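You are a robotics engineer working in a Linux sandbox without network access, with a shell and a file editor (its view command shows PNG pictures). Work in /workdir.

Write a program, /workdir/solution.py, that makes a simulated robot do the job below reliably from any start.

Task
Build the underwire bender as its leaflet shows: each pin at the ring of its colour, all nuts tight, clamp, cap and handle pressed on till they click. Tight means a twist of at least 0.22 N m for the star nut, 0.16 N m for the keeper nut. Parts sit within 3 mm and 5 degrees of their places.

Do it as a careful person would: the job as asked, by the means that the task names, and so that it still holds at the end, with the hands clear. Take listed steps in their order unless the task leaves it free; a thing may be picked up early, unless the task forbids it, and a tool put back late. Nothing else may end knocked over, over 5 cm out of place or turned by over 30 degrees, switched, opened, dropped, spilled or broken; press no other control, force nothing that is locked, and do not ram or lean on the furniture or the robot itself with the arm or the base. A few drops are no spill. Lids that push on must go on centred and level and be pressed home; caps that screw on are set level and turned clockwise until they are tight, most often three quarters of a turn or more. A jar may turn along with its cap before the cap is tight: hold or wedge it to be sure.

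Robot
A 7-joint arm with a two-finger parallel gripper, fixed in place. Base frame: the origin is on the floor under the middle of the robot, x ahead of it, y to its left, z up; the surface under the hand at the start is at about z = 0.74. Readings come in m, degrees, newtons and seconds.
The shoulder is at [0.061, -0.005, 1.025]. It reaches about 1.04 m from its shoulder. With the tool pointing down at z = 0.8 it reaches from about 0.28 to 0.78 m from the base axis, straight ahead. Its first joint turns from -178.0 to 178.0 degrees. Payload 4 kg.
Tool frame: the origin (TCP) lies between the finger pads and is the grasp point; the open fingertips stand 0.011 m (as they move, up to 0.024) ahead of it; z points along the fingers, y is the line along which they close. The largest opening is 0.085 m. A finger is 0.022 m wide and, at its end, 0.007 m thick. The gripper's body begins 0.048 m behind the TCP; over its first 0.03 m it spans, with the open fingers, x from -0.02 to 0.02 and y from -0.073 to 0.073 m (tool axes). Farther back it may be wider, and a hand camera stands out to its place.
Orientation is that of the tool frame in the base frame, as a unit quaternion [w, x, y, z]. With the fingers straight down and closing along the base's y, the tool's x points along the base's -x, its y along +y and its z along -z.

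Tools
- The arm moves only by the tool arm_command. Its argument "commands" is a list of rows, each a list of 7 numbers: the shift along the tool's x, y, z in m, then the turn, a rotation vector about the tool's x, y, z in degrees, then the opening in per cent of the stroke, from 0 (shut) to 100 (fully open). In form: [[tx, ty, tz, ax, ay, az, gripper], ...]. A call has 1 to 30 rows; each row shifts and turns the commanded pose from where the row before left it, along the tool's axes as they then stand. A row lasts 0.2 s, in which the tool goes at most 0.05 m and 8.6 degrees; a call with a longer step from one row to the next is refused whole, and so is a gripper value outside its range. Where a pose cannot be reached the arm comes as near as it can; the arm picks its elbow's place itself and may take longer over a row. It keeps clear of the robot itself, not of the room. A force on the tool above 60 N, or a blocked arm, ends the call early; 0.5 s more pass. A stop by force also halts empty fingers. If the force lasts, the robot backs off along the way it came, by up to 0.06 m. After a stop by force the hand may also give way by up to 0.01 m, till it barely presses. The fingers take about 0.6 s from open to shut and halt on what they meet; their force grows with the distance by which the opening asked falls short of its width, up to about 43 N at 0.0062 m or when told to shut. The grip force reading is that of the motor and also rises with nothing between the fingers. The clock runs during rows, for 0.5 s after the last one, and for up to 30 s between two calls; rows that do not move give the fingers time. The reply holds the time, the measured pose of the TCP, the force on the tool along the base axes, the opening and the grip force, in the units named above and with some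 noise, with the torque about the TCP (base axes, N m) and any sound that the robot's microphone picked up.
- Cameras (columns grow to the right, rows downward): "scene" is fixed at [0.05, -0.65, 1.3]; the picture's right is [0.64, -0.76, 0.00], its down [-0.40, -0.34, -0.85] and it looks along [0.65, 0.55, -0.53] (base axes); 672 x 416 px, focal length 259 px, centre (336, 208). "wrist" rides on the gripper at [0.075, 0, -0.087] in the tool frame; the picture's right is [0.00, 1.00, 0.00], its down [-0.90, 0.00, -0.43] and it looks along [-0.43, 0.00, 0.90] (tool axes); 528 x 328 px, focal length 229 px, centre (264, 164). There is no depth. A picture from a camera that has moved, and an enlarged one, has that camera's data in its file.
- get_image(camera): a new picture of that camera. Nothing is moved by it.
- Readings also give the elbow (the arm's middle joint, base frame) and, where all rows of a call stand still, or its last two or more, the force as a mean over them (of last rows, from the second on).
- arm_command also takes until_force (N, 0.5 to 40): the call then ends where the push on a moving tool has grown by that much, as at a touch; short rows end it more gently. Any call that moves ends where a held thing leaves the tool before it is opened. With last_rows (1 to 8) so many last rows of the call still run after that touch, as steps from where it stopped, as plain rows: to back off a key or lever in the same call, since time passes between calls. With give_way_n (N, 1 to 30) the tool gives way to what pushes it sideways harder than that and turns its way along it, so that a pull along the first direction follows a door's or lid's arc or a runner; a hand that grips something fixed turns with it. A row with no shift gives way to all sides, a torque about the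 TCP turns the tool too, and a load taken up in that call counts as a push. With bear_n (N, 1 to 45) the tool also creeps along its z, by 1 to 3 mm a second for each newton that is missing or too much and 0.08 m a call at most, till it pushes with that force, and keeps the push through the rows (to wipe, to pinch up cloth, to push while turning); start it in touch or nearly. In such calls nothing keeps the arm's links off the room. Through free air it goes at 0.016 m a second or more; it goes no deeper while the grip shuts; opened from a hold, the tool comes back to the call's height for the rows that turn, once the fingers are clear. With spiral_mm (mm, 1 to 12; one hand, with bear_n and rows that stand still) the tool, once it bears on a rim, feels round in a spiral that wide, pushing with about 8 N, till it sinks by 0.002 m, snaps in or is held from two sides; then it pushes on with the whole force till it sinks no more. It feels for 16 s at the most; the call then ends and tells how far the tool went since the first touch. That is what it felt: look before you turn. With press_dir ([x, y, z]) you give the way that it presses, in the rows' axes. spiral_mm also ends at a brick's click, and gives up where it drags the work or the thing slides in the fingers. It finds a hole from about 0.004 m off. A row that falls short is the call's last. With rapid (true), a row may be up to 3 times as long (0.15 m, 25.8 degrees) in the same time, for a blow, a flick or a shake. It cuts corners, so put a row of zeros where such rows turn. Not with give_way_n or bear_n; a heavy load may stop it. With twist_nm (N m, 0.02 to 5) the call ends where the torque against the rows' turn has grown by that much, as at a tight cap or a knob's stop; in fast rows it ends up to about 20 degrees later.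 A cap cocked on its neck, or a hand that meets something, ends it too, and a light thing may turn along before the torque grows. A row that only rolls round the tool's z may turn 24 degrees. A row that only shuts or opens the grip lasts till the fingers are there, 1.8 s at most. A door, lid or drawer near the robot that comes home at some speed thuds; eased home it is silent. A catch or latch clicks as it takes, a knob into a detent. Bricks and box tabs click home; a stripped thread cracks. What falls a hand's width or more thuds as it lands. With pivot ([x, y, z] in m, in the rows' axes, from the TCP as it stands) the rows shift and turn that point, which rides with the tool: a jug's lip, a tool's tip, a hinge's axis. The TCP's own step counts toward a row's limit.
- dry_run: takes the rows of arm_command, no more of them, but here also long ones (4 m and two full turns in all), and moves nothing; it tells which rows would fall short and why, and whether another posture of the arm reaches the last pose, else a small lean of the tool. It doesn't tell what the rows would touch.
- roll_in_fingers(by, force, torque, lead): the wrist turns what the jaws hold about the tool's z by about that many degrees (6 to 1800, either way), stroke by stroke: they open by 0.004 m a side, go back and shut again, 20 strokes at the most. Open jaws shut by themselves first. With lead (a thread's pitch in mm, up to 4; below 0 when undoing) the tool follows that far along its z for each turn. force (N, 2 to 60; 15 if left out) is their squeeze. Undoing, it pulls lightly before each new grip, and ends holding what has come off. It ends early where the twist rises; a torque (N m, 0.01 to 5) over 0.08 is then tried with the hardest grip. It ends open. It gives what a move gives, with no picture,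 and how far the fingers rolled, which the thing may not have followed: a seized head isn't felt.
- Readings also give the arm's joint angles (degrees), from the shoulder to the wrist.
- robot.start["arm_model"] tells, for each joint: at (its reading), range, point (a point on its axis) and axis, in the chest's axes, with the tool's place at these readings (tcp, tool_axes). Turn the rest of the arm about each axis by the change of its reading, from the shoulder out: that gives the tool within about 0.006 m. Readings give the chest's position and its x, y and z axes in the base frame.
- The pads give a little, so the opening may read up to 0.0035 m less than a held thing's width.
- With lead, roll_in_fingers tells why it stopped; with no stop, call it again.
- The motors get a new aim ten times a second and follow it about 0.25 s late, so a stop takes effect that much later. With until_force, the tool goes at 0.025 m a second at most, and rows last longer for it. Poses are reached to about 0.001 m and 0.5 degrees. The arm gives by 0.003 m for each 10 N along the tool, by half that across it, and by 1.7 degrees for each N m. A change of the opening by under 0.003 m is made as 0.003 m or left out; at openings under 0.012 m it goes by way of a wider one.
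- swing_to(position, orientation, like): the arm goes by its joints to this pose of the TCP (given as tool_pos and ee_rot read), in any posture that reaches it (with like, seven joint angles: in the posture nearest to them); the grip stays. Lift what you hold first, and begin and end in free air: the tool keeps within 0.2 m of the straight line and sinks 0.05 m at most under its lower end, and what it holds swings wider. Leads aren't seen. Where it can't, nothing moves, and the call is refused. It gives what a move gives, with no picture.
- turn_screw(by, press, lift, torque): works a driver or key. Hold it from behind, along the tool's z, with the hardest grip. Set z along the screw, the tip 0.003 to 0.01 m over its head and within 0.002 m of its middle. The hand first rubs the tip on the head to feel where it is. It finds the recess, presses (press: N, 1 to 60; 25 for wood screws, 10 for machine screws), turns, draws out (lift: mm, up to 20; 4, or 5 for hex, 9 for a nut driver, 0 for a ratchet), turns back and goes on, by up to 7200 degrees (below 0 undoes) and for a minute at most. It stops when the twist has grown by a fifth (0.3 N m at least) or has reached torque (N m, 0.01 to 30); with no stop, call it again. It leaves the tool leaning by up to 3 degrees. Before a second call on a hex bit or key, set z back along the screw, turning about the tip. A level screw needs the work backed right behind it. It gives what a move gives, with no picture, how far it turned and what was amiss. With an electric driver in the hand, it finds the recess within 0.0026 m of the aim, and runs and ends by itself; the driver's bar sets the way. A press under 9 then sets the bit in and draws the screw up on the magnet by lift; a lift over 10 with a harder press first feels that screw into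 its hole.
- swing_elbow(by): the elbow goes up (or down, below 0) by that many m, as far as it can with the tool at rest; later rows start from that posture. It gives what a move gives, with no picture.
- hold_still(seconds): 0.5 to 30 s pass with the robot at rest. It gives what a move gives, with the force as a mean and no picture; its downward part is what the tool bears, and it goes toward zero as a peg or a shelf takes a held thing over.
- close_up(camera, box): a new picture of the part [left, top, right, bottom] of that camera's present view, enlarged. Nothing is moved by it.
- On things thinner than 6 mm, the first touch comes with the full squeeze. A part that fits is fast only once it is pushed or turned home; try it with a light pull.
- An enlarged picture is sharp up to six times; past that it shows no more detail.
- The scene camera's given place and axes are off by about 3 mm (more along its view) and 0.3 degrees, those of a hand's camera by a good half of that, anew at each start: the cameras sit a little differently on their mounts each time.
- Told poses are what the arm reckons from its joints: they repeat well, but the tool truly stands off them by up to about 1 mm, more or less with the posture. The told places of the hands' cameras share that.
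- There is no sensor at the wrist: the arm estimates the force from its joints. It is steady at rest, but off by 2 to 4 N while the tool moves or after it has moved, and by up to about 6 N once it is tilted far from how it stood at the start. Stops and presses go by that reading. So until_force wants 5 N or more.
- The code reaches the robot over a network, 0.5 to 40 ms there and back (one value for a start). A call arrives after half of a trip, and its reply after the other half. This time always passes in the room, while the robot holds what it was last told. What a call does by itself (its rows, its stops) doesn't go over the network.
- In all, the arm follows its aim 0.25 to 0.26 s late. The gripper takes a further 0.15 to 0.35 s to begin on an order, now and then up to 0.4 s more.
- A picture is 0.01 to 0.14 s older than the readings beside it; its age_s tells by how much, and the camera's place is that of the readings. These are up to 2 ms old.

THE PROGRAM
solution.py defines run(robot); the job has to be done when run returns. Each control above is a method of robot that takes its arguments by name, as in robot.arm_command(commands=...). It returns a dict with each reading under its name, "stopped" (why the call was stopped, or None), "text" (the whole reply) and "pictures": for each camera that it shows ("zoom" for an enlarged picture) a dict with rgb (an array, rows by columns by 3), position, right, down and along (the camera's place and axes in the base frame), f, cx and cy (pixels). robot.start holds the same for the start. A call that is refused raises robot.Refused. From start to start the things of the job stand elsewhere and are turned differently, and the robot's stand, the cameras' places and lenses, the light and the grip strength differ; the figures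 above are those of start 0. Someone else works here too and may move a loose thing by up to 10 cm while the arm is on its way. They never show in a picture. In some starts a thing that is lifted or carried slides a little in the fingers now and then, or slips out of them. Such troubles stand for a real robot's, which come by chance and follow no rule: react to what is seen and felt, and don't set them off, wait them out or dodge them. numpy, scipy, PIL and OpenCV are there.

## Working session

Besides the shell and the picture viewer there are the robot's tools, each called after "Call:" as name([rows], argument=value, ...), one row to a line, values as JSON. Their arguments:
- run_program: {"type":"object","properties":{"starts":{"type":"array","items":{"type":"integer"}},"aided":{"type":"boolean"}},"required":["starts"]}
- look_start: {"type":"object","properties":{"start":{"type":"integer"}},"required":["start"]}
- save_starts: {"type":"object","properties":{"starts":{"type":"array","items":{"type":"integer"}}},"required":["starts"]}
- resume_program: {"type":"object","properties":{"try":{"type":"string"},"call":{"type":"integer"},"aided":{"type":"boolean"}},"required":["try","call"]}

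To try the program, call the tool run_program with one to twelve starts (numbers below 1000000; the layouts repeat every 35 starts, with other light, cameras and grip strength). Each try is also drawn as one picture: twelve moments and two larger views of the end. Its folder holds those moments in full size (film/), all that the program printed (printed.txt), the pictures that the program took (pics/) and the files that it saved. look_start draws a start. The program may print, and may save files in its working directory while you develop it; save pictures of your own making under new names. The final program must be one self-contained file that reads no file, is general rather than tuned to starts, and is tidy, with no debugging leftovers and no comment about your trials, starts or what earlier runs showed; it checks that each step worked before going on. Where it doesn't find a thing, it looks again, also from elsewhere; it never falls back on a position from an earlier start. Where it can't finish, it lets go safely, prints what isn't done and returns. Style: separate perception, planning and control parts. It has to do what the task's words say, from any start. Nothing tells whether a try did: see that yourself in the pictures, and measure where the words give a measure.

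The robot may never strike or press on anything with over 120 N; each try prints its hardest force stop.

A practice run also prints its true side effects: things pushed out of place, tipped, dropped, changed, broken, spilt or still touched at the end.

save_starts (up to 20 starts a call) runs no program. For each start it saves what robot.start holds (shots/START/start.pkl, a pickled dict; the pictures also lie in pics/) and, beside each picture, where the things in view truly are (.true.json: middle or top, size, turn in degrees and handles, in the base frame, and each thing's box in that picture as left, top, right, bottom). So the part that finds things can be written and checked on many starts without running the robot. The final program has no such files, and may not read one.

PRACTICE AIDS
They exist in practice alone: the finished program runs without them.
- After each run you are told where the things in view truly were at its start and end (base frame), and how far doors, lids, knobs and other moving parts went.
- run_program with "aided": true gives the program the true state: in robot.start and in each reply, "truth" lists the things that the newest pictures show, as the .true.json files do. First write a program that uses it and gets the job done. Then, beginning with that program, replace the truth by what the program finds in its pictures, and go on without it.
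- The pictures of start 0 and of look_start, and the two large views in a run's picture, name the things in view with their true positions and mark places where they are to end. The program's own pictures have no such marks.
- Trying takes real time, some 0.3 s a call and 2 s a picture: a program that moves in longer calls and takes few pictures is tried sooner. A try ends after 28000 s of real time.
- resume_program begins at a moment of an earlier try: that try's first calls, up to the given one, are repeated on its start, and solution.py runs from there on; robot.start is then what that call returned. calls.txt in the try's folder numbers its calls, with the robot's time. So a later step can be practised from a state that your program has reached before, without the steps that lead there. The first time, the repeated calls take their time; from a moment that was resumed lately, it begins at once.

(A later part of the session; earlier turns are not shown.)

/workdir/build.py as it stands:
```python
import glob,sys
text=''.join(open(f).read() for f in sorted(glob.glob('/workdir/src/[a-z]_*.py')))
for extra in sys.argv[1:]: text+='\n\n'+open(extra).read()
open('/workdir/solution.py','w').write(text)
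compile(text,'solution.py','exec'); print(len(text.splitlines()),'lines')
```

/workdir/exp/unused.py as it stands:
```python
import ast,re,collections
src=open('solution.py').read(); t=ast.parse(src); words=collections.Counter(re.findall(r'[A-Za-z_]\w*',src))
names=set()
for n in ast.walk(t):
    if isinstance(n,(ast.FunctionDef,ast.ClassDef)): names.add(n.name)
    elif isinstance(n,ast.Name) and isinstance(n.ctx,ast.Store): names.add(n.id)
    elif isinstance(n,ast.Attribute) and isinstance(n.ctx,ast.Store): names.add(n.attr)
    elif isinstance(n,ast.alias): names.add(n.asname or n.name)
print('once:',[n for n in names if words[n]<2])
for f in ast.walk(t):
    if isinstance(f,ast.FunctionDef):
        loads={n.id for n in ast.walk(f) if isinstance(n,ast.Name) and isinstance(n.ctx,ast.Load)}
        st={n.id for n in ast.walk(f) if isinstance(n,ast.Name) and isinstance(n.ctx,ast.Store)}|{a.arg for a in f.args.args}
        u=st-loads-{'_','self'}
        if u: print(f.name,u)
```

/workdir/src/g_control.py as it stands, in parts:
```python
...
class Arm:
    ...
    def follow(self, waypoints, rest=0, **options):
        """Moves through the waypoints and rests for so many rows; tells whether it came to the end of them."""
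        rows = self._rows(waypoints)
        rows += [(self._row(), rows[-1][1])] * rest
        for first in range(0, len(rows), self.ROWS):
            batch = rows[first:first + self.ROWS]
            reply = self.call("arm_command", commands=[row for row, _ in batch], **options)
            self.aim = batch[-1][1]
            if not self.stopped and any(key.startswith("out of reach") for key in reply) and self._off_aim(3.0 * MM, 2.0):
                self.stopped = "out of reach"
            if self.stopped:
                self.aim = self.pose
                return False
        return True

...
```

```bash
cd /workdir; ls runs | tail -3; grep -n -E "STEP|>>>|choose|search|found|examined|EXC" runs/035_start141/log.txt | cut -c1-220 | head -70
```

```text
034_start157
034_start158
035_start141
20:  62.4 c39 STEP 0 thrust washer
21:  62.4 c39  choose thrust washer [ -61.4 -128.4  -12.2] direct cost 0.0 [20. -0. -0.] [10. -0. -0.] pinch 38.0
30: 112.4 c53 STEP 1 bending arm
31: 112.4 c53  choose bending arm [-188.8  -92.8    1.3] direct cost 1.0 [ 0. -0. -0.] [-90.   0.   0.] pinch 26.0
40: 136.5 c70 STEP 2 black lock pin
41: 139.1 c71  choose black lock pin [  61.4 -113.3   10.9] direct cost 0.2 [ 0. -0. -0.] [40. -0. -0.] pinch 16.0
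51: 160.4 c89 STEP 3 wire former
52: 160.4 c89  choose wire former [-320.7  157.7   -5.2] direct cost 13.9 [20. 30. -0.] [79. 30. -0.] pinch 32.0
57: 170.3 c95 >>> wire former: a free move fell short (stopped in row 2: the held thing left the tool; the commanded pose is now the measured one); trying again
58: 172.4 c97   search wire former [-320.7  157.7   20.7]
65: 229.1 c116   examined 37 wire former guess [-322.8  162.8   -4.9] 0 -> ['0.70/0.70 [-322.8  162.8   -4.4] 0', '0.70/0.70 [-322.8  162.8   -4.4] 0'] true [] cpu 29
66: 229.1 c116   found wire former (array([-322.8,  162.8,   -4.4]), 0) true [] lost []
67: 229.1 c116  choose wire former [-322.8  162.8   -4.4] direct cost 13.9 [20. 30. -0.] [79. 30. -0.] pinch 32.0
76: 288.2 c134 STEP 4 star nut
77: 291.4 c135  choose star nut [-244.3  -27.6   -7.2] direct cost 0.0 [30. -0. -0.] [10.  0. -0.] pinch 33.0
91: 536.1 c186 STEP 5 bending roller
92: 536.1 c186  choose bending roller [-336.5 -121.7   -9.2] direct cost 9.0 [ 40. -10.  -0.] [ 90. -10.  -0.] pinch 24.0
97: 548.0 c193 >>> bending roller: a free move fell short (stopped in row 6: the held thing left the tool; the commanded pose is now the measured one); trying again
98: 550.8 c195   search bending roller [-246.4  -95.    23.1]
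104: 604.5 c215   examined 54 bending roller guess [-300.2 -118.    -5. ] 91 -> ['0.58/0.58 [-300.4 -118.1   -4.1] 90', '0.58/0.58 [-300.4 -118.1   -4.1] 90'] true [] cpu 12
105: 604.5 c215   found bending roller (array([-300.4, -118.1,   -4.1]), 90) true [] lost []
106: 604.5 c215  choose bending roller [-300.4 -118.1   -4.1] stage to [-305.8 -137.1   11.5] lean 20 cost 35.4 [-61.  50.  -0.] [ 40. -20.  -0.] pinch 24.0
112: 650.0 c235   examined 59 bending roller guess [-300.  -144.    -9.2] 0 -> ['0.62/0.62 [-298.4 -145.1   -8.3] 0', '0.61/0.61 [-298.4 -145.    -8.3] 0'] true [] cpu 22
113: 650.0 c235  choose bending roller [-298.4 -145.1   -8.3] direct cost 13.5 [ 30. -10.  -0.] [ 95. -10.  -0.] pinch 24.0
122: 704.8 c252 STEP 6 wire clamp
123: 707.7 c253  choose wire clamp [-290.4  -71.1   -7.9] direct cost 3.1 [40. -0. -0.] [-30.   0.  -0.] pinch 18.0
136: 744.9 c283 STEP 7 arm handle
137: 744.9 c283  choose arm handle [317.4 144.4  -3.3] stage to [300.2 -59.4   6.3] lean 90 cost 36.4 [-27.  10.  -0.] [-20.   0.  -0.] pinch 62.0
142: 763.9 c290 >>> arm handle: a free move fell short (stopped in row 7: the held thing left the tool; the commanded pose is now the measured one); trying again
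143: 766.8 c292   search arm handle [298.1  60.5  27.4]
150: 832.4 c312   examined 77 arm handle guess [297.3 109.8  -4. ] 87 -> ['0.67/0.67 [297.2 109.8  -3.8] 87', '0.67/0.67 [297.2 109.8  -3.8] 87'] true [] cpu 28
151: 832.4 c312   found arm handle (array([297.2, 109.8,  -3.8]), 88) true [] lost []
152: 832.4 c312  choose arm handle [297.2 109.8  -3.8] stage to [314.4 -63.2  24. ] lean 7 cost 109.5 [-105.  -30.   -0.] [80. 53. -0.] pinch 25.832069547204558
158: 903.3 c335   examined 82 arm handle guess [300.  -60.   14.8] 0 -> ['0.73/0.73 [302.9 -61.   15. ] 0', '0.73/0.73 [302.9 -61.   15. ] 0'] true [] cpu 24
159: 903.3 c335  choose arm handle [302.9 -61.   15. ] direct cost 0.0 [-20.  -0.  -0.] [ 0.  0. -0.] pinch 25.5
172: 969.1 c372 STEP 8 roller cap
173: 969.1 c372  choose roller cap [-311.3   36.6   -9.7] direct cost 11.3 [30. 10. -0.] [40. 10. -0.] pinch 16.0
186:1007.5 c400 STEP 9 guide roller
188:1026.2 c408   examined 95 guide roller guess [294.4  46.8  -9. ] 0 -> ['0.58/0.58 [294.2  47.   -8.5] 0', '0.58/0.58 [294.2  47.   -8.5] 0'] true [] cpu 20
189:1026.2 c408  choose guide roller [294.2  47.   -8.5] direct cost 0.0 [-20.  -0.  -0.] [40. -0. -0.] pinch 24.0
198:1069.7 c425 STEP 10 guide roller
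199:1069.7 c425  choose guide roller [ 261.7 -137.1   -9.1] direct cost 0.3 [-20.  -0.  -0.] [-30.   0.  -0.] pinch 24.0
208:1093.9 c442 STEP 11 guide roller
209:1093.9 c442  choose guide roller [208.2 -83.2  -8.8] direct cost 14.7 [-10. -10.  -0.] [ -0. -10.  -0.] pinch 24.0
218:1119.0 c459 STEP 12 keeper plate
219:1119.0 c459  choose keeper plate [ 154.4 -145.2  -12. ] direct cost 5.3 [-104.   -0.   -0.] [90. -0. -0.] pinch 46.0
228:1143.3 c474 STEP 13 keeper nut
229:1145.2 c475  choose keeper nut [379.6 -27.9  -7. ] direct cost 0.0 [-30.  -0.  -0.] [20. -0. -0.] pinch 23.5
243:1362.2 c512 STEP 14 keeper nut
244:1362.2 c512  choose keeper nut [230.4 -16.9  -6.9] direct cost 0.5 [-80.  -0.  -0.] [30. -0. -0.] pinch 23.5
258:1579.2 c551 STEP 15 red stop pin
259:1579.2 c551  choose red stop pin [187.9  84.   24.2] direct cost 0.0 [-10.  -0.  -0.] [10. -0. -0.] pinch 16.0
268:1596.1 c565 STEP 16 green stop pin
269:1596.1 c565  choose green stop pin [187.7  40.2  24.3] direct cost 0.0 [-10.  -0.  -0.] [10. -0. -0.] pinch 16.0
278:1613.8 c580 >>> The bender is built.
```

View /workdir/runs/035_start141/film.png

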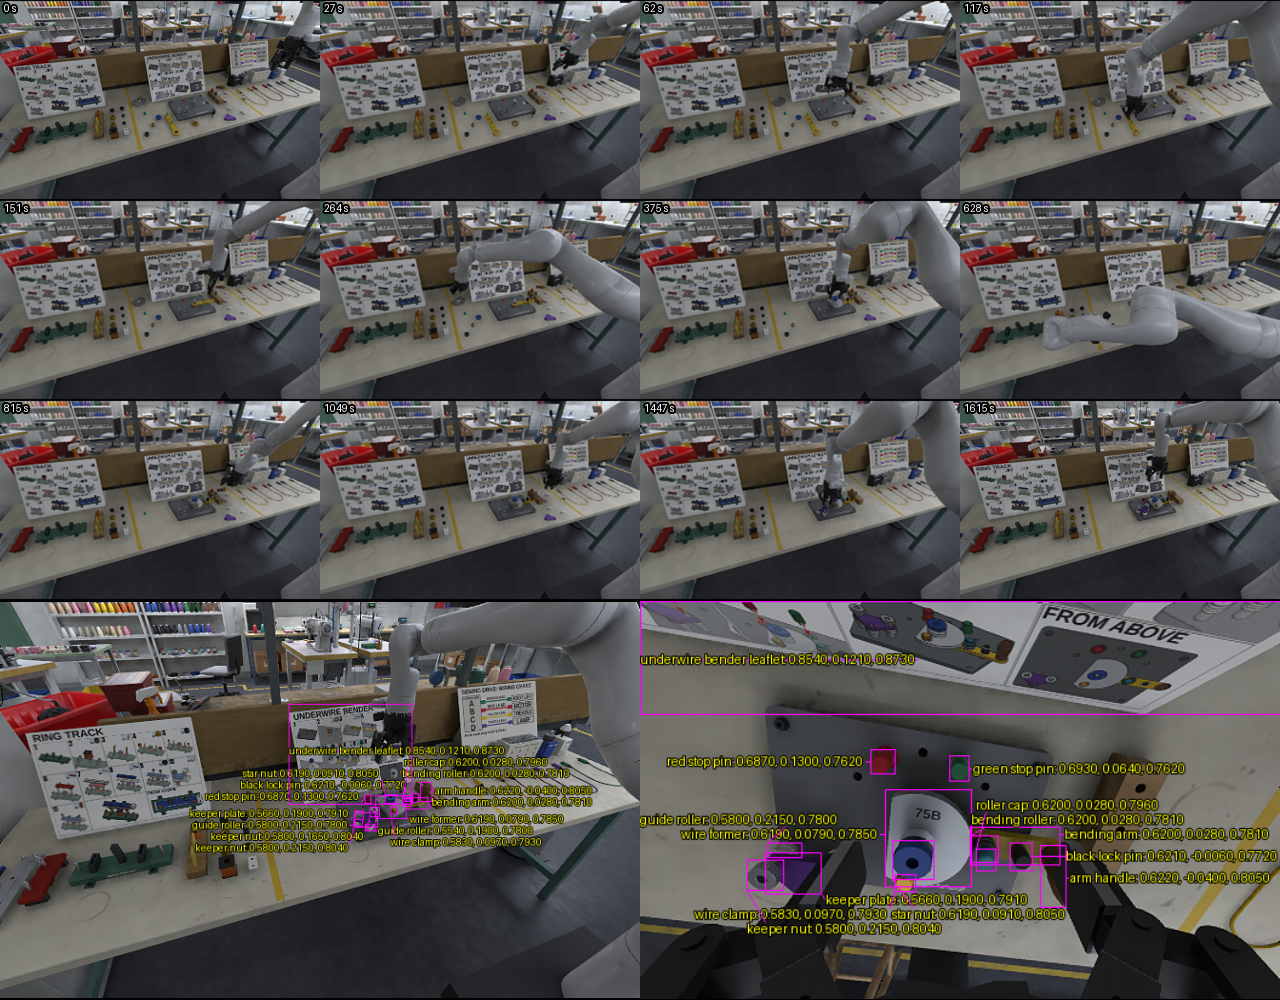

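```bash
cd /workdir; python3 build.py; python3 exp/unused.py; awk 'length>130' solution.py; grep -n -E "open\(|pickle|truth|aided" solution.py; python3 -c "import solution"; cp solution.py sol_036.py; rm -rf src_bak_036; cp -r src src_bak_036; df -h /workdir | tail -1
```

```text
2393 lines
once: []
edges {'eye'}
2259:        self._open()
2264:    def _open(self):
2325:        self._open()
2358:            self._open()
/dev/vda        252G  4.3G   77G   6% /
```

Call:
run_program(starts=[180,181,183,184,185,188,190,194,195,196,197,198])

```text
start 180: the program ran to its end; ended at 1197 s after 468 calls; force stops 0; side effects: none; picture: runs/036_start180/film.png
truly, at the start (base frame, m): thrust washer middle [0.367, 0.558, 0.744], turned 127.0 degrees; bending arm middle [0.547, 0.357, 0.757], turned -1.0 degrees; black lock pin middle [0.534, 0.025, 0.766], turned -33.0 degrees; green stop pin middle [0.559, -0.047, 0.78], turned -90.0 degrees; red stop pin middle [0.603, -0.047, 0.78], turned -90.0 degrees; wire former middle [0.684, 0.483, 0.751], turned -64.0 degrees; bending roller middle [0.371, 0.314, 0.747], turned 158.0 degrees; guide roller middle [0.352, -0.035, 0.747], turned 62.0 degrees; guide roller middle [0.395, 0.11, 0.747], turned -143.0 degrees; guide roller middle [0.702, -0.231, 0.747], turned 9.0 degrees; keeper plate middle [0.398, -0.133, 0.744], turned 143.0 degrees; star nut middle [0.45, 0.415, 0.749], turned -63.0 degrees; wire clamp middle [0.417, 0.465, 0.748], turned 132.0 degrees; roller cap middle [0.501, 0.544, 0.746], turned -7.0 degrees; arm handle middle [0.554, -0.135, 0.752], turned -146.0 degrees; keeper nut middle [0.498, -0.108, 0.749], turned -4.0 degrees
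truly, at the end (base frame, m): bending arm middle [0.52, 0.078, 0.781], turned -90.0 degrees; black lock pin middle [0.519, 0.044, 0.771], turned 15.0 degrees; green stop pin middle [0.593, 0.114, 0.762], turned -70.0 degrees; red stop pin middle [0.587, 0.18, 0.762], turned -70.0 degrees; wire former middle [0.519, 0.129, 0.785], turned -90.0 degrees; bending roller middle [0.52, 0.078, 0.781], turned -163.0 degrees; guide roller middle [0.48, 0.215, 0.78], turned 43.0 degrees; guide roller middle [0.48, 0.265, 0.78], turned -123.0 degrees; keeper plate middle [0.467, 0.241, 0.791], turned -90.0 degrees; star nut middle [0.519, 0.141, 0.805], turned -119.0 degrees; wire clamp middle [0.483, 0.147, 0.793], turned 52.0 degrees; roller cap middle [0.52, 0.078, 0.796], turned -17.0 degrees; arm handle middle [0.52, 0.01, 0.805], turned -128.0 degrees; keeper nut middle [0.48, 0.215, 0.804], turned 57.0 degrees; keeper nut middle [0.48, 0.265, 0.804], turned -34.0 degrees; underwire bender leaflet middle [0.758, 0.122, 0.873], turned -89.0 degrees
The bender is built.

start 181: the program ran to its end; ended at 1303 s after 506 calls; force stops 0; side effects: none; picture: runs/036_start181/film.png
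truly, at the start (base frame, m): thrust washer middle [0.469, 0.161, 0.744], turned -36.0 degrees; bending arm middle [0.534, 0.374, 0.757], turned 8.0 degrees; black lock pin middle [0.613, 0.045, 0.766], turned 32.0 degrees; green stop pin middle [0.659, 0.003, 0.78], turned -90.0 degrees; red stop pin middle [0.703, 0.003, 0.78], turned -90.0 degrees; wire former middle [0.788, 0.512, 0.751], turned -119.0 degrees; bending roller middle [0.611, 0.505, 0.747], turned 165.0 degrees; guide roller middle [0.725, 0.05, 0.747], turned -71.0 degrees; guide roller middle [0.685, -0.11, 0.747], turned -63.0 degrees; guide roller middle [0.513, -0.045, 0.747], turned -99.0 degrees; keeper plate middle [0.574, -0.139, 0.744], turned -91.0 degrees; star nut middle [0.55, 0.445, 0.749], turned 59.0 degrees; wire clamp middle [0.526, 0.516, 0.748], turned -121.0 degrees; roller cap middle [0.599, 0.595, 0.746], turned 51.0 degrees; arm handle middle [0.856, -0.099, 0.752], turned -23.0 degrees; keeper nut middle [0.47, 0.046, 0.749], turned 136.0 degrees
truly, at the end (base frame, m): bending arm middle [0.619, 0.128, 0.781], turned -90.0 degrees; black lock pin middle [0.619, 0.094, 0.771], turned 75.0 degrees; green stop pin middle [0.693, 0.164, 0.762], turned -80.0 degrees; red stop pin middle [0.686, 0.23, 0.762], turned -70.0 degrees; wire former middle [0.619, 0.18, 0.785], turned -90.0 degrees; bending roller middle [0.619, 0.128, 0.781], turned 35.0 degrees; guide roller middle [0.58, 0.315, 0.78], turned -12.0 degrees; keeper plate middle [0.567, 0.291, 0.791], turned -90.0 degrees; star nut middle [0.619, 0.191, 0.805], turned 18.0 degrees; wire clamp middle [0.583, 0.197, 0.793], turned 159.0 degrees; roller cap middle [0.619, 0.128, 0.796], turned 20.0 degrees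; arm handle middle [0.619, 0.06, 0.805], turned 98.0 degrees; keeper nut middle [0.58, 0.265, 0.804], turned -176.0 degrees; keeper nut middle [0.58, 0.315, 0.804], turned 65.0 degrees; underwire bender leaflet middle [0.873, 0.194, 0.873], turned -89.0 degrees; yellow plug middle [0.675, -0.225, 0.747], turned -90.0 degrees
wire former: a free move fell short (it lags); trying again
The bender is built.

start 183: the program ran to its end; ended at 1264 s after 485 calls; force stops 0; side effects: none; picture: runs/036_start183/film.png
truly, at the start (base frame, m): thrust washer middle [0.738, 0.244, 0.744], turned -65.0 degrees; bending arm middle [0.463, 0.261, 0.757], turned 63.0 degrees; black lock pin middle [0.532, -0.078, 0.766], turned 130.0 degrees; green stop pin middle [0.659, -0.097, 0.78], turned -90.0 degrees; red stop pin middle [0.703, -0.097, 0.78], turned -90.0 degrees; wire former middle [0.812, 0.439, 0.751], turned 64.0 degrees; bending roller middle [0.571, 0.326, 0.747], turned -144.0 degrees; guide roller middle [0.571, -0.069, 0.747], turned 86.0 degrees; guide roller middle [0.564, -0.291, 0.747], turned 145.0 degrees; guide roller middle [0.784, -0.167, 0.747], turned 133.0 degrees; keeper plate middle [0.509, -0.211, 0.744], turned 82.0 degrees; star nut middle [0.64, 0.331, 0.749], turned -79.0 degrees; wire clamp middle [0.513, 0.466, 0.748], turned 49.0 degrees; arm handle middle [0.708, -0.161, 0.752], turned 23.0 degrees; keeper nut middle [0.655, -0.154, 0.749], turned 42.0 degrees; keeper nut middle [0.703, -0.271, 0.749], turned -103.0 degrees
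truly, at the end (base frame, m): bending arm middle [0.619, 0.028, 0.781], turned -90.0 degrees; black lock pin middle [0.619, -0.006, 0.771], turned -180.0 degrees; green stop pin middle [0.693, 0.064, 0.762], turned -70.0 degrees; red stop pin middle [0.687, 0.13, 0.762], turned -70.0 degrees; wire former middle [0.619, 0.079, 0.785], turned -90.0 degrees; bending roller middle [0.62, 0.028, 0.781], turned -84.0 degrees; guide roller middle [0.554, 0.19, 0.78], turned -105.0 degrees; guide roller middle [0.58, 0.215, 0.78], turned -143.0 degrees; guide roller middle [0.58, 0.165, 0.78], turned 143.0 degrees; keeper plate middle [0.567, 0.19, 0.791], turned -90.0 degrees; star nut middle [0.619, 0.091, 0.805], turned -123.0 degrees; wire clamp middle [0.583, 0.097, 0.793], turned -31.0 degrees; roller cap middle [0.619, 0.028, 0.796], turned -131.0 degrees; arm handle middle [0.62, -0.04, 0.805], turned 121.0 degrees; keeper nut middle [0.58, 0.215, 0.804], turned 140.0 degrees; keeper nut middle [0.58, 0.165, 0.804], turned 58.0 degrees
The bender is built.

start 184: the program ran to its end; ended at 1352 s after 523 calls; force stops 0; side effects: none; picture: runs/036_start184/film.png
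truly, at the start (base frame, m): thrust washer middle [0.384, -0.048, 0.744], turned -67.0 degrees; bending arm middle [0.49, 0.301, 0.757], turned -177.0 degrees; black lock pin middle [0.475, -0.057, 0.766], turned -162.0 degrees; green stop pin middle [0.559, -0.097, 0.78], turned -90.0 degrees; red stop pin middle [0.603, -0.097, 0.78], turned -90.0 degrees; wire former middle [0.667, 0.433, 0.751], turned -28.0 degrees; bending roller middle [0.391, 0.18, 0.747], turned 127.0 degrees; guide roller middle [0.393, 0.1, 0.747], turned -12.0 degrees; guide roller middle [0.39, -0.288, 0.747], turned 96.0 degrees; guide roller middle [0.481, -0.209, 0.747], turned -45.0 degrees; keeper plate middle [0.398, -0.155, 0.744], turned 45.0 degrees; star nut middle [0.568, 0.453, 0.749], turned 166.0 degrees; wire clamp middle [0.446, 0.47, 0.748], turned -93.0 degrees; roller cap middle [0.505, 0.422, 0.746], turned -121.0 degrees; arm handle middle [0.598, -0.184, 0.752], turned -143.0 degrees; keeper nut middle [0.525, -0.152, 0.749], turned -51.0 degrees
truly, at the end (base frame, m): bending arm middle [0.519, 0.028, 0.781], turned -90.0 degrees; black lock pin middle [0.519, -0.006, 0.771], turned -111.0 degrees; green stop pin middle [0.592, 0.064, 0.762], turned -70.0 degrees; red stop pin middle [0.587, 0.13, 0.762], turned -70.0 degrees; wire former middle [0.519, 0.079, 0.785], turned -90.0 degrees; bending roller middle [0.52, 0.029, 0.781], turned -173.0 degrees; guide roller middle [0.454, 0.19, 0.78], turned -32.0 degrees; guide roller middle [0.48, 0.215, 0.78], turned 175.0 degrees; keeper plate middle [0.466, 0.191, 0.791], turned -90.0 degrees; star nut middle [0.519, 0.091, 0.805], turned 112.0 degrees; wire clamp middle [0.483, 0.097, 0.793], turned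 -174.0 degrees; roller cap middle [0.519, 0.028, 0.796], turned -172.0 degrees; arm handle middle [0.52, -0.04, 0.805], turned -100.0 degrees; keeper nut middle [0.48, 0.215, 0.804], turned 18.0 degrees; keeper nut middle [0.48, 0.165, 0.804], turned -13.0 degrees; underwire bender leaflet middle [0.772, 0.072, 0.873], turned -92.0 degrees
roller cap: it is not where it was seen; trying again
roller cap: a free move fell short (stopped in row 1: the held thing left the tool; the commanded pose is now the measured one); trying again
The bender is built.

start 185: the program ran to its end; ended at 1376 s after 517 calls; force stops 0; side effects: none; picture: runs/036_start185/film.png
truly, at the start (base frame, m): thrust washer middle [0.524, 0.306, 0.744], turned 52.0 degrees; bending arm middle [0.666, 0.318, 0.757], turned -4.0 degrees; black lock pin middle [0.633, -0.056, 0.766], turned 120.0 degrees; green stop pin middle [0.709, -0.047, 0.78], turned -90.0 degrees; red stop pin middle [0.753, -0.047, 0.78], turned -90.0 degrees; wire former middle [0.844, 0.463, 0.751], turned 25.0 degrees; bending roller middle [0.565, 0.402, 0.747], turned -26.0 degrees; guide roller middle [0.605, -0.001, 0.747], turned 87.0 degrees; guide roller middle [0.55, 0.128, 0.747], turned -171.0 degrees; guide roller middle [0.539, 0.004, 0.747], turned -127.0 degrees; keeper plate middle [0.764, -0.121, 0.744], turned 106.0 degrees; star nut middle [0.636, 0.396, 0.749], turned -143.0 degrees; wire clamp middle [0.491, 0.383, 0.748], turned 50.0 degrees; roller cap middle [0.709, 0.512, 0.746], turned 52.0 degrees; arm handle middle [0.857, -0.158, 0.752], turned -134.0 degrees; keeper nut middle [0.572, -0.045, 0.749], turned -111.0 degrees
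truly, at the end (base frame, m): bending arm middle [0.669, 0.078, 0.781], turned -90.0 degrees; black lock pin middle [0.669, 0.044, 0.771], turned -180.0 degrees; green stop pin middle [0.743, 0.114, 0.762], turned -80.0 degrees; red stop pin middle [0.737, 0.18, 0.762], turned -99.0 degrees; wire former middle [0.669, 0.13, 0.785], turned -90.0 degrees; bending roller middle [0.669, 0.078, 0.781], turned 22.0 degrees; guide roller middle [0.604, 0.24, 0.78], turned -163.0 degrees; guide roller middle [0.63, 0.215, 0.78], turned 131.0 degrees; guide roller middle [0.63, 0.265, 0.78], turned -88.0 degrees; keeper plate middle [0.616, 0.24, 0.791], turned -90.0 degrees; star nut middle [0.669, 0.141, 0.805], turned 169.0 degrees; wire clamp middle [0.633, 0.147, 0.793], turned -20.0 degrees; roller cap middle [0.669, 0.078, 0.796], turned 32.0 degrees; arm handle middle [0.669, 0.01, 0.805], turned -103.0 degrees; keeper nut middle [0.63, 0.265, 0.804], turned -77.0 degrees; keeper nut middle [0.63, 0.215, 0.804], turned -158.0 degrees
keeper nut: a free move fell short (stopped in row 7: the held thing left the tool; the commanded pose is now the measured one); trying again
The bender is built.

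start 188: the program ran to its end; ended at 1462 s after 533 calls; force stops 0; side effects: none; picture: runs/036_start188/film.png
truly, at the start (base frame, m): thrust washer middle [0.386, 0.256, 0.744], turned -57.0 degrees; bending arm middle [0.546, 0.321, 0.757], turned -12.0 degrees; black lock pin middle [0.398, 0.041, 0.766], turned 148.0 degrees; green stop pin middle [0.559, -0.047, 0.78], turned -90.0 degrees; red stop pin middle [0.603, -0.047, 0.78], turned -90.0 degrees; wire former middle [0.601, 0.43, 0.751], turned 78.0 degrees; bending roller middle [0.402, 0.478, 0.747], turned -165.0 degrees; guide roller middle [0.657, 0.217, 0.747], turned 7.0 degrees; guide roller middle [0.329, 0.168, 0.747], turned -97.0 degrees; guide roller middle [0.36, -0.088, 0.747], turned -104.0 degrees; keeper plate middle [0.421, -0.119, 0.744], turned -91.0 degrees; star nut middle [0.414, 0.39, 0.749], turned 32.0 degrees; wire clamp middle [0.386, 0.325, 0.748], turned -176.0 degrees; roller cap middle [0.492, 0.434, 0.746], turned -37.0 degrees; arm handle middle [0.665, -0.146, 0.752], turned 104.0 degrees; keeper nut middle [0.538, -0.106, 0.749], turned -65.0 degrees
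truly, at the end (base frame, m): bending arm middle [0.52, 0.078, 0.781], turned -89.0 degrees; black lock pin middle [0.52, 0.044, 0.772], turned -170.0 degrees; green stop pin middle [0.593, 0.115, 0.762], turned -69.0 degrees; red stop pin middle [0.587, 0.18, 0.762], turned -70.0 degrees; wire former middle [0.519, 0.129, 0.785], turned -90.0 degrees; bending roller middle [0.519, 0.078, 0.781], turned -125.0 degrees; guide roller middle [0.48, 0.265, 0.78], turned -84.0 degrees; keeper plate middle [0.467, 0.241, 0.791], turned -90.0 degrees; star nut middle [0.519, 0.141, 0.805], turned -39.0 degrees; wire clamp middle [0.483, 0.147, 0.793], turned 114.0 degrees; roller cap middle [0.52, 0.078, 0.796], turned -46.0 degrees; arm handle middle [0.521, 0.01, 0.805], turned -149.0 degrees; keeper nut middle [0.48, 0.265, 0.804], turned -22.0 degrees; keeper nut middle [0.48, 0.215, 0.804], turned -173.0 degrees; underwire bender leaflet middle [0.789, 0.185, 0.873], turned -91.0 degrees; yellow plug middle [0.575, -0.275, 0.747], turned -90.0 degrees
bending arm: it has not stayed on; trying again
guide roller: a free move fell short (stopped in row 1: the held thing left the tool; the commanded pose is now the measured one); trying again
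The bender is built.

start 190: the program ran to its end; ended at 1386 s after 520 calls; force stops 0; side effects: none; picture: runs/036_start190/film.png
truly, at the start (base frame, m): thrust washer middle [0.364, 0.507, 0.744], turned 133.0 degrees; bending arm middle [0.501, 0.381, 0.757], turned 13.0 degrees; black lock pin middle [0.464, 0.018, 0.766], turned 116.0 degrees; green stop pin middle [0.559, 0.003, 0.78], turned -90.0 degrees; red stop pin middle [0.603, 0.003, 0.78], turned -90.0 degrees; wire former middle [0.668, 0.469, 0.751], turned -90.0 degrees; bending roller middle [0.367, 0.277, 0.747], turned -14.0 degrees; guide roller middle [0.402, -0.179, 0.747], turned 46.0 degrees; guide roller middle [0.361, 0.104, 0.747], turned 40.0 degrees; guide roller middle [0.359, 0.183, 0.747], turned -43.0 degrees; keeper plate middle [0.73, -0.13, 0.744], turned -162.0 degrees; star nut middle [0.497, 0.523, 0.749], turned 107.0 degrees; wire clamp middle [0.377, 0.362, 0.748], turned -19.0 degrees; roller cap middle [0.448, 0.5, 0.746], turned 86.0 degrees; arm handle middle [0.622, -0.061, 0.752], turned 51.0 degrees; keeper nut middle [0.52, -0.092, 0.749], turned -53.0 degrees
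truly, at the end (base frame, m): bending arm middle [0.519, 0.128, 0.781], turned -90.0 degrees; black lock pin middle [0.519, 0.094, 0.771], turned 167.0 degrees; green stop pin middle [0.593, 0.165, 0.762], turned -80.0 degrees; red stop pin middle [0.587, 0.23, 0.762], turned -82.0 degrees; wire former middle [0.519, 0.179, 0.785], turned -90.0 degrees; bending roller middle [0.519, 0.128, 0.781], turned 36.0 degrees; guide roller middle [0.48, 0.315, 0.78], turned 115.0 degrees; keeper plate middle [0.466, 0.29, 0.791], turned -90.0 degrees; star nut middle [0.519, 0.191, 0.805], turned 55.0 degrees; wire clamp middle [0.483, 0.197, 0.793], turned -99.0 degrees; roller cap middle [0.519, 0.128, 0.796], turned 75.0 degrees; arm handle middle [0.52, 0.06, 0.805], turned -128.0 degrees; keeper nut middle [0.48, 0.315, 0.804], turned 22.0 degrees; keeper nut middle [0.48, 0.265, 0.804], turned -19.0 degrees; underwire bender leaflet middle [0.765, 0.145, 0.873], turned -90.0 degrees; yellow plug middle [0.575, -0.225, 0.747], turned -90.0 degrees
keeper nut: it has not stayed on; trying again
The bender is built.

start 194: the program ran to its end; ended at 3087 s after 989 calls; force stops 0; side effects: wb nut1 on the floor; picture: runs/036_start194/film.png
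truly, at the start (base frame, m): thrust washer middle [0.524, 0.206, 0.744], turned 5.0 degrees; bending arm middle [0.791, 0.055, 0.757], turned -84.0 degrees; black lock pin middle [0.652, -0.143, 0.748], turned 174.0 degrees; green stop pin middle [0.709, -0.097, 0.78], turned -90.0 degrees; red stop pin middle [0.753, -0.097, 0.78], turned -90.0 degrees; wire former middle [0.758, 0.315, 0.751], turned -179.0 degrees; bending roller middle [0.552, 0.358, 0.747], turned -74.0 degrees; guide roller middle [0.583, -0.129, 0.747], turned 20.0 degrees; guide roller middle [0.627, -0.228, 0.747], turned 40.0 degrees; guide roller middle [0.749, -0.152, 0.747], turned -162.0 degrees; keeper plate middle [0.529, 0.043, 0.744], turned -162.0 degrees; star nut middle [0.628, 0.332, 0.749], turned 139.0 degrees; wire clamp middle [0.571, 0.408, 0.748], turned -101.0 degrees; roller cap middle [0.636, 0.398, 0.746], turned -2.0 degrees; arm handle middle [0.873, -0.231, 0.752], turned -52.0 degrees; keeper nut middle [0.603, -0.05, 0.749], turned -73.0 degrees
truly, at the end (base frame, m): bending arm middle [0.669, 0.028, 0.781], turned -90.0 degrees; black lock pin middle [0.669, -0.006, 0.771], turned -11.0 degrees; green stop pin middle [0.709, -0.097, 0.78], turned -90.0 degrees; red stop pin middle [0.753, -0.097, 0.78], turned -90.0 degrees; wire former middle [0.669, 0.079, 0.785], turned -90.0 degrees; bending roller middle [0.67, 0.028, 0.781], turned 113.0 degrees; guide roller middle [0.604, 0.19, 0.78], turned 118.0 degrees; keeper plate middle [0.617, 0.19, 0.791], turned -90.0 degrees; star nut middle [0.669, 0.091, 0.805], turned 81.0 degrees; wire clamp middle [0.633, 0.097, 0.793], turned -172.0 degrees; roller cap middle [0.669, 0.028, 0.796], turned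 6.0 degrees; arm handle middle [0.67, -0.04, 0.805], turned 117.0 degrees; keeper nut middle [0.63, 0.215, 0.804], turned -84.0 degrees; end stop middle [0.594, 0.525, 0.747], turned -90.0 degrees; weight cap middle [0.664, 0.53, 0.746], turned -90.0 degrees; underwire bender leaflet middle [0.934, 0.108, 0.873], turned -89.0 degrees
star nut: a free move fell short (stopped in row 8: the held thing left the tool; the commanded pose is now the measured one); trying again
bending roller: a free move fell short (stopped in row 1: the held thing left the tool; the commanded pose is now the measured one); trying again
arm handle: a free move fell short (stopped in row 2: the held thing left the tool; the commanded pose is now the measured one); trying again
keeper plate: a free move fell short (stopped in row 6: the held thing left the tool; the commanded pose is now the measured one); trying again
keeper nut: it has not stayed on; trying again
keeper nut: it is not where it was seen; trying again
keeper nut: it is not where it was seen; trying again
keeper nut: the keeper nut is nowhere in sight; trying again
keeper nut: the keeper nut is nowhere in sight; trying again
keeper nut: the keeper nut is nowhere in sight; trying again
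keeper nut: the keeper nut is nowhere in sight; trying again
keeper nut: the keeper nut is nowhere in sight; trying again
Giving up: the keeper nut could not be fitted. Not done: keeper nut, red stop pin, green stop pin.

start 195: the program ran to its end; ended at 1557 s after 613 calls; force stops 0; side effects: none; picture: runs/036_start195/film.png
truly, at the start (base frame, m): thrust washer middle [0.465, 0.396, 0.744], turned -2.0 degrees; bending arm middle [0.481, 0.225, 0.757], turned 106.0 degrees; black lock pin middle [0.59, 0.055, 0.766], turned 174.0 degrees; green stop pin middle [0.659, 0.003, 0.78], turned -90.0 degrees; red stop pin middle [0.703, 0.003, 0.78], turned -90.0 degrees; wire former middle [0.671, 0.442, 0.751], turned -124.0 degrees; bending roller middle [0.515, 0.387, 0.747], turned 13.0 degrees; guide roller middle [0.502, -0.072, 0.747], turned -165.0 degrees; guide roller middle [0.656, -0.157, 0.747], turned -152.0 degrees; guide roller middle [0.457, 0.043, 0.747], turned -172.0 degrees; keeper plate middle [0.87, -0.074, 0.744], turned 135.0 degrees; star nut middle [0.498, 0.461, 0.749], turned 23.0 degrees; wire clamp middle [0.494, 0.339, 0.748], turned 118.0 degrees; roller cap middle [0.48, 0.527, 0.746], turned -79.0 degrees; arm handle middle [0.754, -0.062, 0.752], turned 152.0 degrees; keeper nut middle [0.543, -0.01, 0.749], turned 78.0 degrees
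truly, at the end (base frame, m): bending arm middle [0.62, 0.128, 0.781], turned -90.0 degrees; black lock pin middle [0.619, 0.094, 0.771], turned -143.0 degrees; green stop pin middle [0.693, 0.164, 0.762], turned -80.0 degrees; red stop pin middle [0.687, 0.23, 0.762], turned -70.0 degrees; wire former middle [0.619, 0.179, 0.785], turned -90.0 degrees; bending roller middle [0.62, 0.128, 0.781], turned 62.0 degrees; guide roller middle [0.581, 0.315, 0.78], turned -114.0 degrees; keeper plate middle [0.566, 0.291, 0.791], turned -90.0 degrees; star nut middle [0.619, 0.191, 0.805], turned -32.0 degrees; wire clamp middle [0.583, 0.197, 0.793], turned 22.0 degrees; roller cap middle [0.62, 0.128, 0.796], turned -90.0 degrees; arm handle middle [0.62, 0.06, 0.805], turned -128.0 degrees; keeper nut middle [0.58, 0.265, 0.804], turned 131.0 degrees; keeper nut middle [0.58, 0.315, 0.804], turned 124.0 degrees; underwire bender leaflet middle [0.862, 0.249, 0.873], turned -88.0 degrees; yellow plug middle [0.675, -0.225, 0.747], turned -90.0 degrees
wire clamp: a free move fell short (stopped in row 8: the held thing left the tool; the commanded pose is now the measured one); trying again
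keeper plate: a free move fell short (stopped in row 2: the held thing left the tool; the commanded pose is now the measured one); trying again
The bender is built.

start 196: the program ran to its end; ended at 1312 s after 510 calls; force stops 0; side effects: none; picture: runs/036_start196/film.png
truly, at the start (base frame, m): thrust washer middle [0.451, 0.228, 0.744], turned 123.0 degrees; bending arm middle [0.602, 0.436, 0.757], turned 0.0 degrees; black lock pin middle [0.403, 0.104, 0.766], turned 133.0 degrees; green stop pin middle [0.609, 0.053, 0.78], turned -90.0 degrees; red stop pin middle [0.653, 0.053, 0.78], turned -90.0 degrees; wire former middle [0.718, 0.564, 0.751], turned -38.0 degrees; bending roller middle [0.544, 0.566, 0.747], turned -177.0 degrees; guide roller middle [0.434, 0.376, 0.747], turned -5.0 degrees; guide roller middle [0.762, -0.02, 0.747], turned -147.0 degrees; guide roller middle [0.452, 0.02, 0.747], turned -12.0 degrees; keeper plate middle [0.47, -0.057, 0.744], turned 142.0 degrees; star nut middle [0.416, 0.442, 0.749], turned -50.0 degrees; wire clamp middle [0.562, 0.607, 0.748], turned 59.0 degrees; arm handle middle [0.689, -0.028, 0.752], turned -168.0 degrees; keeper nut middle [0.582, -0.019, 0.749], turned -81.0 degrees; keeper nut middle [0.538, -0.141, 0.749], turned 1.0 degrees
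truly, at the end (base frame, m): bending arm middle [0.57, 0.178, 0.781], turned -89.0 degrees; black lock pin middle [0.569, 0.144, 0.771], turned 164.0 degrees; green stop pin middle [0.643, 0.215, 0.762], turned -80.0 degrees; red stop pin middle [0.637, 0.28, 0.762], turned -70.0 degrees; wire former middle [0.569, 0.229, 0.785], turned -90.0 degrees; bending roller middle [0.57, 0.178, 0.781], turned 43.0 degrees; guide roller middle [0.53, 0.365, 0.78], turned -15.0 degrees; keeper plate middle [0.517, 0.34, 0.791], turned -90.0 degrees; star nut middle [0.569, 0.241, 0.805], turned -96.0 degrees; wire clamp middle [0.533, 0.247, 0.793], turned 2.0 degrees; roller cap middle [0.57, 0.178, 0.796], turned -76.0 degrees; arm handle middle [0.57, 0.11, 0.805], turned -87.0 degrees; keeper nut middle [0.53, 0.365, 0.804], turned -22.0 degrees; keeper nut middle [0.53, 0.315, 0.804], turned 79.0 degrees; underwire bender leaflet middle [0.816, 0.245, 0.873], turned -91.0 degrees; yellow plug middle [0.625, -0.175, 0.747], turned -90.0 degrees
bending arm: it is not where it was seen; trying again
The bender is built.

start 197: the program ran to its end; ended at 1255 s after 504 calls; force stops 0; side effects: none; picture: runs/036_start197/film.png
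truly, at the start (base frame, m): thrust washer middle [0.45, 0.394, 0.744], turned -178.0 degrees; bending arm middle [0.572, 0.379, 0.757], turned 8.0 degrees; black lock pin middle [0.484, 0.053, 0.766], turned 36.0 degrees; green stop pin middle [0.609, 0.003, 0.78], turned -90.0 degrees; red stop pin middle [0.653, 0.003, 0.78], turned -90.0 degrees; wire former middle [0.702, 0.515, 0.751], turned -144.0 degrees; bending roller middle [0.514, 0.547, 0.747], turned 36.0 degrees; guide roller middle [0.501, -0.012, 0.747], turned 3.0 degrees; guide roller middle [0.708, -0.082, 0.747], turned 160.0 degrees; guide roller middle [0.459, -0.06, 0.747], turned 25.0 degrees; keeper plate middle [0.424, 0.222, 0.744], turned -125.0 degrees; star nut middle [0.589, 0.503, 0.749], turned -77.0 degrees; wire clamp middle [0.501, 0.468, 0.748], turned -48.0 degrees; roller cap middle [0.61, 0.452, 0.746], turned -109.0 degrees; arm handle middle [0.747, -0.157, 0.752], turned 57.0 degrees; keeper nut middle [0.603, -0.053, 0.749], turned -104.0 degrees
truly, at the end (base frame, m): bending arm middle [0.569, 0.128, 0.781], turned -90.0 degrees; black lock pin middle [0.569, 0.094, 0.771], turned 77.0 degrees; green stop pin middle [0.643, 0.165, 0.762], turned -80.0 degrees; red stop pin middle [0.637, 0.23, 0.762], turned -70.0 degrees; wire former middle [0.569, 0.18, 0.785], turned -90.0 degrees; bending roller middle [0.569, 0.129, 0.781], turned -19.0 degrees; guide roller middle [0.53, 0.316, 0.78], turned 43.0 degrees; keeper plate middle [0.517, 0.29, 0.791], turned -90.0 degrees; star nut middle [0.569, 0.191, 0.805], turned -115.0 degrees; wire clamp middle [0.533, 0.197, 0.793], turned -129.0 degrees; roller cap middle [0.569, 0.128, 0.796], turned -108.0 degrees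; arm handle middle [0.569, 0.06, 0.805], turned -128.0 degrees; keeper nut middle [0.53, 0.265, 0.804], turned 13.0 degrees; keeper nut middle [0.53, 0.315, 0.804], turned -156.0 degrees; underwire bender leaflet middle [0.807, 0.181, 0.873], turned -89.0 degrees; yellow plug middle [0.625, -0.225, 0.747], turned -90.0 degrees
The bender is built.

start 198: the program ran to its end; ended at 1629 s after 585 calls; force stops 0; side effects: none; picture: runs/036_start198/film.png
truly, at the start (base frame, m): thrust washer middle [0.62, 0.311, 0.744], turned -96.0 degrees; bending arm middle [0.52, 0.237, 0.757], turned -11.0 degrees; black lock pin middle [0.529, -0.116, 0.766], turned -40.0 degrees; green stop pin middle [0.609, -0.147, 0.78], turned -90.0 degrees; red stop pin middle [0.653, -0.147, 0.78], turned -90.0 degrees; wire former middle [0.787, 0.356, 0.751], turned -33.0 degrees; bending roller middle [0.542, 0.389, 0.747], turned -18.0 degrees; guide roller middle [0.412, 0.1, 0.747], turned -88.0 degrees; guide roller middle [0.426, 0.153, 0.747], turned -10.0 degrees; guide roller middle [0.49, -0.199, 0.747], turned -166.0 degrees; keeper plate middle [0.436, -0.047, 0.744], turned 104.0 degrees; star nut middle [0.533, 0.309, 0.749], turned -86.0 degrees; wire clamp middle [0.481, 0.303, 0.748], turned 28.0 degrees; roller cap middle [0.415, 0.412, 0.746], turned -24.0 degrees; arm handle middle [0.772, -0.217, 0.752], turned 108.0 degrees; keeper nut middle [0.471, -0.151, 0.749], turned -118.0 degrees
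truly, at the end (base frame, m): bending arm middle [0.57, -0.022, 0.781], turned -89.0 degrees; black lock pin middle [0.57, -0.056, 0.771], turned -80.0 degrees; green stop pin middle [0.643, 0.015, 0.762], turned -80.0 degrees; red stop pin middle [0.636, 0.08, 0.762], turned -69.0 degrees; wire former middle [0.569, 0.029, 0.785], turned -90.0 degrees; bending roller middle [0.57, -0.022, 0.781], turned 33.0 degrees; guide roller middle [0.504, 0.14, 0.78], turned -108.0 degrees; guide roller middle [0.53, 0.165, 0.78], turned 9.0 degrees; guide roller middle [0.53, 0.115, 0.78], turned -136.0 degrees; keeper plate middle [0.517, 0.141, 0.791], turned -90.0 degrees; star nut middle [0.569, 0.041, 0.805], turned -144.0 degrees; wire clamp middle [0.533, 0.047, 0.793], turned -42.0 degrees; roller cap middle [0.57, -0.022, 0.796], turned -114.0 degrees; arm handle middle [0.57, -0.09, 0.805], turned -162.0 degrees; keeper nut middle [0.53, 0.115, 0.804], turned 28.0 degrees; keeper nut middle [0.53, 0.165, 0.804], turned -132.0 degrees
keeper nut: it has not stayed on; trying again
keeper nut: the fingers did not close on it; trying again
The bender is built.
```

```bash
cd /workdir; for s in 190 194 198; do echo == $s; grep -n -E "roll_in" runs/036_start$s/calls.txt | awk '{printf "%s:%s ",$1,$2}'; echo; done; echo; awk '$1>=535 && $1<=640' runs/036_start194/calls.txt | tr '\n' ';' | sed 's/arm_command/a/g'; ls runs/036_start194/pics | grep png | tr '\n' ' '
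```

```text
== 190
126:126:284.0 127:127:344.8 128:128:399.5 375:375:808.2 376:376:810.2 377:377:812.2 378:378:814.3 379:379:816.3 380:380:818.3 381:381:820.4 382:382:822.4 399:399:907.3 400:400:977.4 401:401:1015.7 461:461:1208.4 462:462:1279.8 463:463:1317.6 
== 194
149:149:365.9 150:150:426.3 151:151:490.6 533:533:1285.7 534:534:1287.7 535:535:1289.7 536:536:1291.7 537:537:1293.7 538:538:1295.7 539:539:1297.7 540:540:1299.7 557:557:1381.0 558:558:1451.5 559:559:1489.7 
== 198
123:123:274.4 124:124:334.6 125:125:389.5 369:369:772.9 370:370:774.9 371:371:776.9 372:372:778.9 373:373:780.9 374:374:782.9 375:375:784.9 376:376:786.9 428:428:1010.6 429:429:1081.0 430:430:1118.7 527:527:1440.9 528:528:1511.4 529:529:1549.6 

535 1289.7 s roll_in_fingers;536 1291.7 s roll_in_fingers;537 1293.7 s roll_in_fingers;538 1295.7 s roll_in_fingers;539 1297.7 s roll_in_fingers;540 1299.7 s roll_in_fingers;541 1301.0 s a;542 1301.8 s a;543 1302.5 s a;544 1302.5 s close_up;545 1305.8 s a;546 1305.9 s close_up;547 1306.6 s a;548 1308.9 s a;549 1310.2 s a;550 1311.1 s a;551 1315.6 s a;552 1315.6 s close_up;553 1315.7 s get_image;554 1317.2 s a;555 1318.3 s a;556 1319.5 s a;557 1381.0 s roll_in_fingers;558 1451.5 s roll_in_fingers;559 1489.7 s roll_in_fingers;560 1491.8 s a;561 1492.9 s a;562 1493.9 s hold_still;563 1494.9 s hold_still;564 1496.0 s a;565 1497.0 s hold_still;566 1498.0 s hold_still;567 1499.1 s a;568 1500.1 s hold_still;569 1501.1 s hold_still;570 1502.2 s a;571 1503.4 s a;572 1504.4 s hold_still;573 1505.4 s hold_still;574 1506.5 s a;575 1507.5 s hold_still;576 1508.5 s hold_still;577 1509.8 s a;578 1511.0 s a;579 1511.7 s a;580 1513.9 s a;581 1513.9 s close_up;582 1516.6 s a;583 1516.6 s get_image;584 1518.5 s a;585 1518.5 s get_image;586 1520.5 s a;587 1520.5 s get_image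;588 1522.8 s a;589 1522.8 s get_image;590 1524.8 s a;591 1524.8 s get_image;592 1557.1 s a;593 1557.2 s close_up;594 1559.8 s a;595 1559.8 s close_up;596 1561.6 s a;597 1566.8 s swing_to;598 1571.2 s a;599 1571.2 s close_up;600 1604.3 s a;601 1604.3 s close_up;602 1607.0 s a;603 1607.0 s close_up;604 1608.8 s a;605 1615.7 s swing_to;606 1620.1 s a;607 1620.2 s close_up;608 1652.8 s a;609 1652.8 s get_image;610 1655.2 s a;611 1655.2 s get_image;612 1657.9 s a;613 1657.9 s get_image;614 1659.6 s swing_elbow;615 1661.7 s a;616 1661.7 s get_image;617 1664.1 s a;618 1664.1 s get_image;619 1666.7 s a;620 1666.7 s get_image;621 1669.2 s a;622 1669.2 s get_image;623 1670.3 s swing_elbow;624 1673.1 s a;625 1673.1 s get_image;626 1675.0 s swing_elbow;627 1677.2 s a;628 1677.2 s get_image;629 1679.4 s a;630 1679.4 s get_image;631 1682.0 s a;632 1682.0 s get_image;633 1714.9 s a;634 1714.9 s close_up;635 1717.3 s a;636 1717.3 s close_up;637 1719.7 s swing_elbow;638 1726.5 s a;639 1727.2 s a;640 1727.2 s close_up;000_scene.png 000_wrist.png 004_wrist.png 007_wrist.png 009_wrist.png 012_wrist.png 014_wrist.png 016_wrist.png 019_wrist.png 021_wrist.png 024_wrist.png 027_wrist.png 030_wrist.png 032_wrist.png 035_wrist.png 038_wrist.png 041_wrist.png 044_wrist.png 049_zoom.png 056_zoom.png 057_wrist.png 067_zoom.png 069_zoom.png 076_wrist.png 077_wrist.png 087_zoom.png 090_zoom.png 098_zoom.png 099_wrist.png 1000_wrist.png 1002_wrist.png 1006_zoom.png 1008_zoom.png 1012_zoom.png 1016_wrist.png 1018_wrist.png 1020_wrist.png 1022_wrist.png 1024_wrist.png 1026_wrist.png 1028_wrist.png 1030_wrist.png 1033_wrist.png 1035_wrist.png 1037_wrist.png 1039_wrist.png 1041_wrist.png 1043_wrist.png 1045_wrist.png 1047_wrist.png 109_zoom.png 111_zoom.png 119_zoom.png 120_wrist.png 125_zoom.png 129_zoom.png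 139_wrist.png 142_wrist.png 144_wrist.png 146_wrist.png 148_wrist.png 152_zoom.png 155_zoom.png 157_zoom.png 161_zoom.png 167_zoom.png 168_wrist.png 214_zoom.png 216_zoom.png 225_wrist.png 229_wrist.png 232_wrist.png 234_wrist.png 236_wrist.png 239_zoom.png 241_zoom.png 243_zoom.png 247_zoom.png 253_zoom.png 254_wrist.png 262_zoom.png 265_zoom.png 272_zoom.png 273_wrist.png 281_zoom.png 293_zoom.png 295_zoom.png 305_wrist.png 307_wrist.png 310_wrist.png 312_wrist.png 314_wrist.png 317_wrist.png 319_wrist.png 321_wrist.png 323_wrist.png 325_wrist.png 327_wrist.png 329_wrist.png 332_wrist.png 335_wrist.png 337_wrist.png 339_wrist.png 342_zoom.png 344_zoom.png 348_zoom.png 350_zoom.png 357_zoom.png 363_zoom.png 365_zoom.png 368_zoom.png 372_zoom.png 379_zoom.png 386_zoom.png 392_zoom.png 393_wrist.png 398_zoom.png 411_zoom.png 413_zoom.png 419_zoom.png 420_wrist.png 425_zoom.png 437_zoom.png 439_zoom.png 446_zoom.png 447_wrist.png 455_zoom.png 457_zoom.png 463_zoom.png 464_wrist.png 469_zoom.png 471_zoom.png 477_zoom.png 478_wrist.png 487_zoom.png 489_zoom.png 499_wrist.png 502_wrist.png 504_wrist.png 506_wrist.png 508_wrist.png 512_wrist.png 514_wrist.png 516_wrist.png 519_wrist.png 521_wrist.png 523_wrist.png 525_wrist.png 527_wrist.png 530_wrist.png 532_wrist.png 535_wrist.png 539_zoom.png 541_zoom.png 545_zoom.png 547_zoom.png 553_zoom.png 554_wrist.png 560_zoom.png 564_zoom.png 570_zoom.png 571_wrist.png 588_zoom.png 590_zoom.png 597_zoom.png 598_wrist.png 628_zoom.png 630_wrist.png 632_wrist.png 634_wrist.png 636_wrist.png 638_wrist.png 640_zoom.png 642_zoom.png 647_zoom.png 649_zoom.png 651_zoom.png 655_zoom.png 657_wrist.png 660_wrist.png 662_wrist.png 665_wrist.png 667_wrist.png 669_wrist.png 671_wrist.png 674_wrist.png 677_wrist.png 679_wrist.png 681_wrist.png 683_zoom.png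 685_zoom.png 689_zoom.png 694_zoom.png 696_wrist.png 698_wrist.png 700_wrist.png 702_wrist.png 704_wrist.png 706_zoom.png 708_zoom.png 712_zoom.png 716_zoom.png 719_zoom.png 723_zoom.png 726_wrist.png 729_wrist.png 731_wrist.png 733_wrist.png 735_wrist.png 737_wrist.png 739_wrist.png 741_wrist.png 744_wrist.png 746_wrist.png 749_wrist.png 752_zoom.png 754_zoom.png 758_zoom.png 761_zoom.png 764_zoom.png 767_zoom.png 770_zoom.png 773_wrist.png 776_wrist.png 779_wrist.png 781_wrist.png 783_wrist.png 786_zoom.png 788_zoom.png 792_zoom.png 794_wrist.png 796_wrist.png 798_wrist.png 800_wrist.png 802_wrist.png 804_wrist.png 806_wrist.png 809_wrist.png 812_wrist.png 815_wrist.png 818_wrist.png 821_zoom.png 823_zoom.png 825_zoom.png 828_zoom.png 831_zoom.png 835_zoom.png 840_wrist.png 842_wrist.png 844_wrist.png 846_wrist.png 848_wrist.png 850_zoom.png 852_zoom.png 855_zoom.png 858_wrist.png 860_wrist.png 862_wrist.png 865_wrist.png 867_wrist.png 869_wrist.png 871_wrist.png 874_wrist.png 877_wrist.png 879_wrist.png 882_wrist.png 885_zoom.png 887_zoom.png 890_zoom.png 894_zoom.png 896_zoom.png 900_zoom.png 902_wrist.png 905_wrist.png 907_wrist.png 909_wrist.png 911_wrist.png 915_zoom.png 917_zoom.png 921_zoom.png 923_zoom.png 925_zoom.png 929_zoom.png 931_wrist.png 933_wrist.png 935_wrist.png 938_wrist.png 940_wrist.png 942_wrist.png 944_wrist.png 947_wrist.png 950_wrist.png 953_wrist.png 955_wrist.png 959_zoom.png 961_zoom.png 965_zoom.png 967_wrist.png 970_wrist.png 973_wrist.png 975_wrist.png 977_wrist.png 979_wrist.png 981_wrist.png 983_wrist.png 986_wrist.png 988_wrist.png 990_wrist.png 992_wrist.png 995_wrist.png 998_wrist.png 
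```

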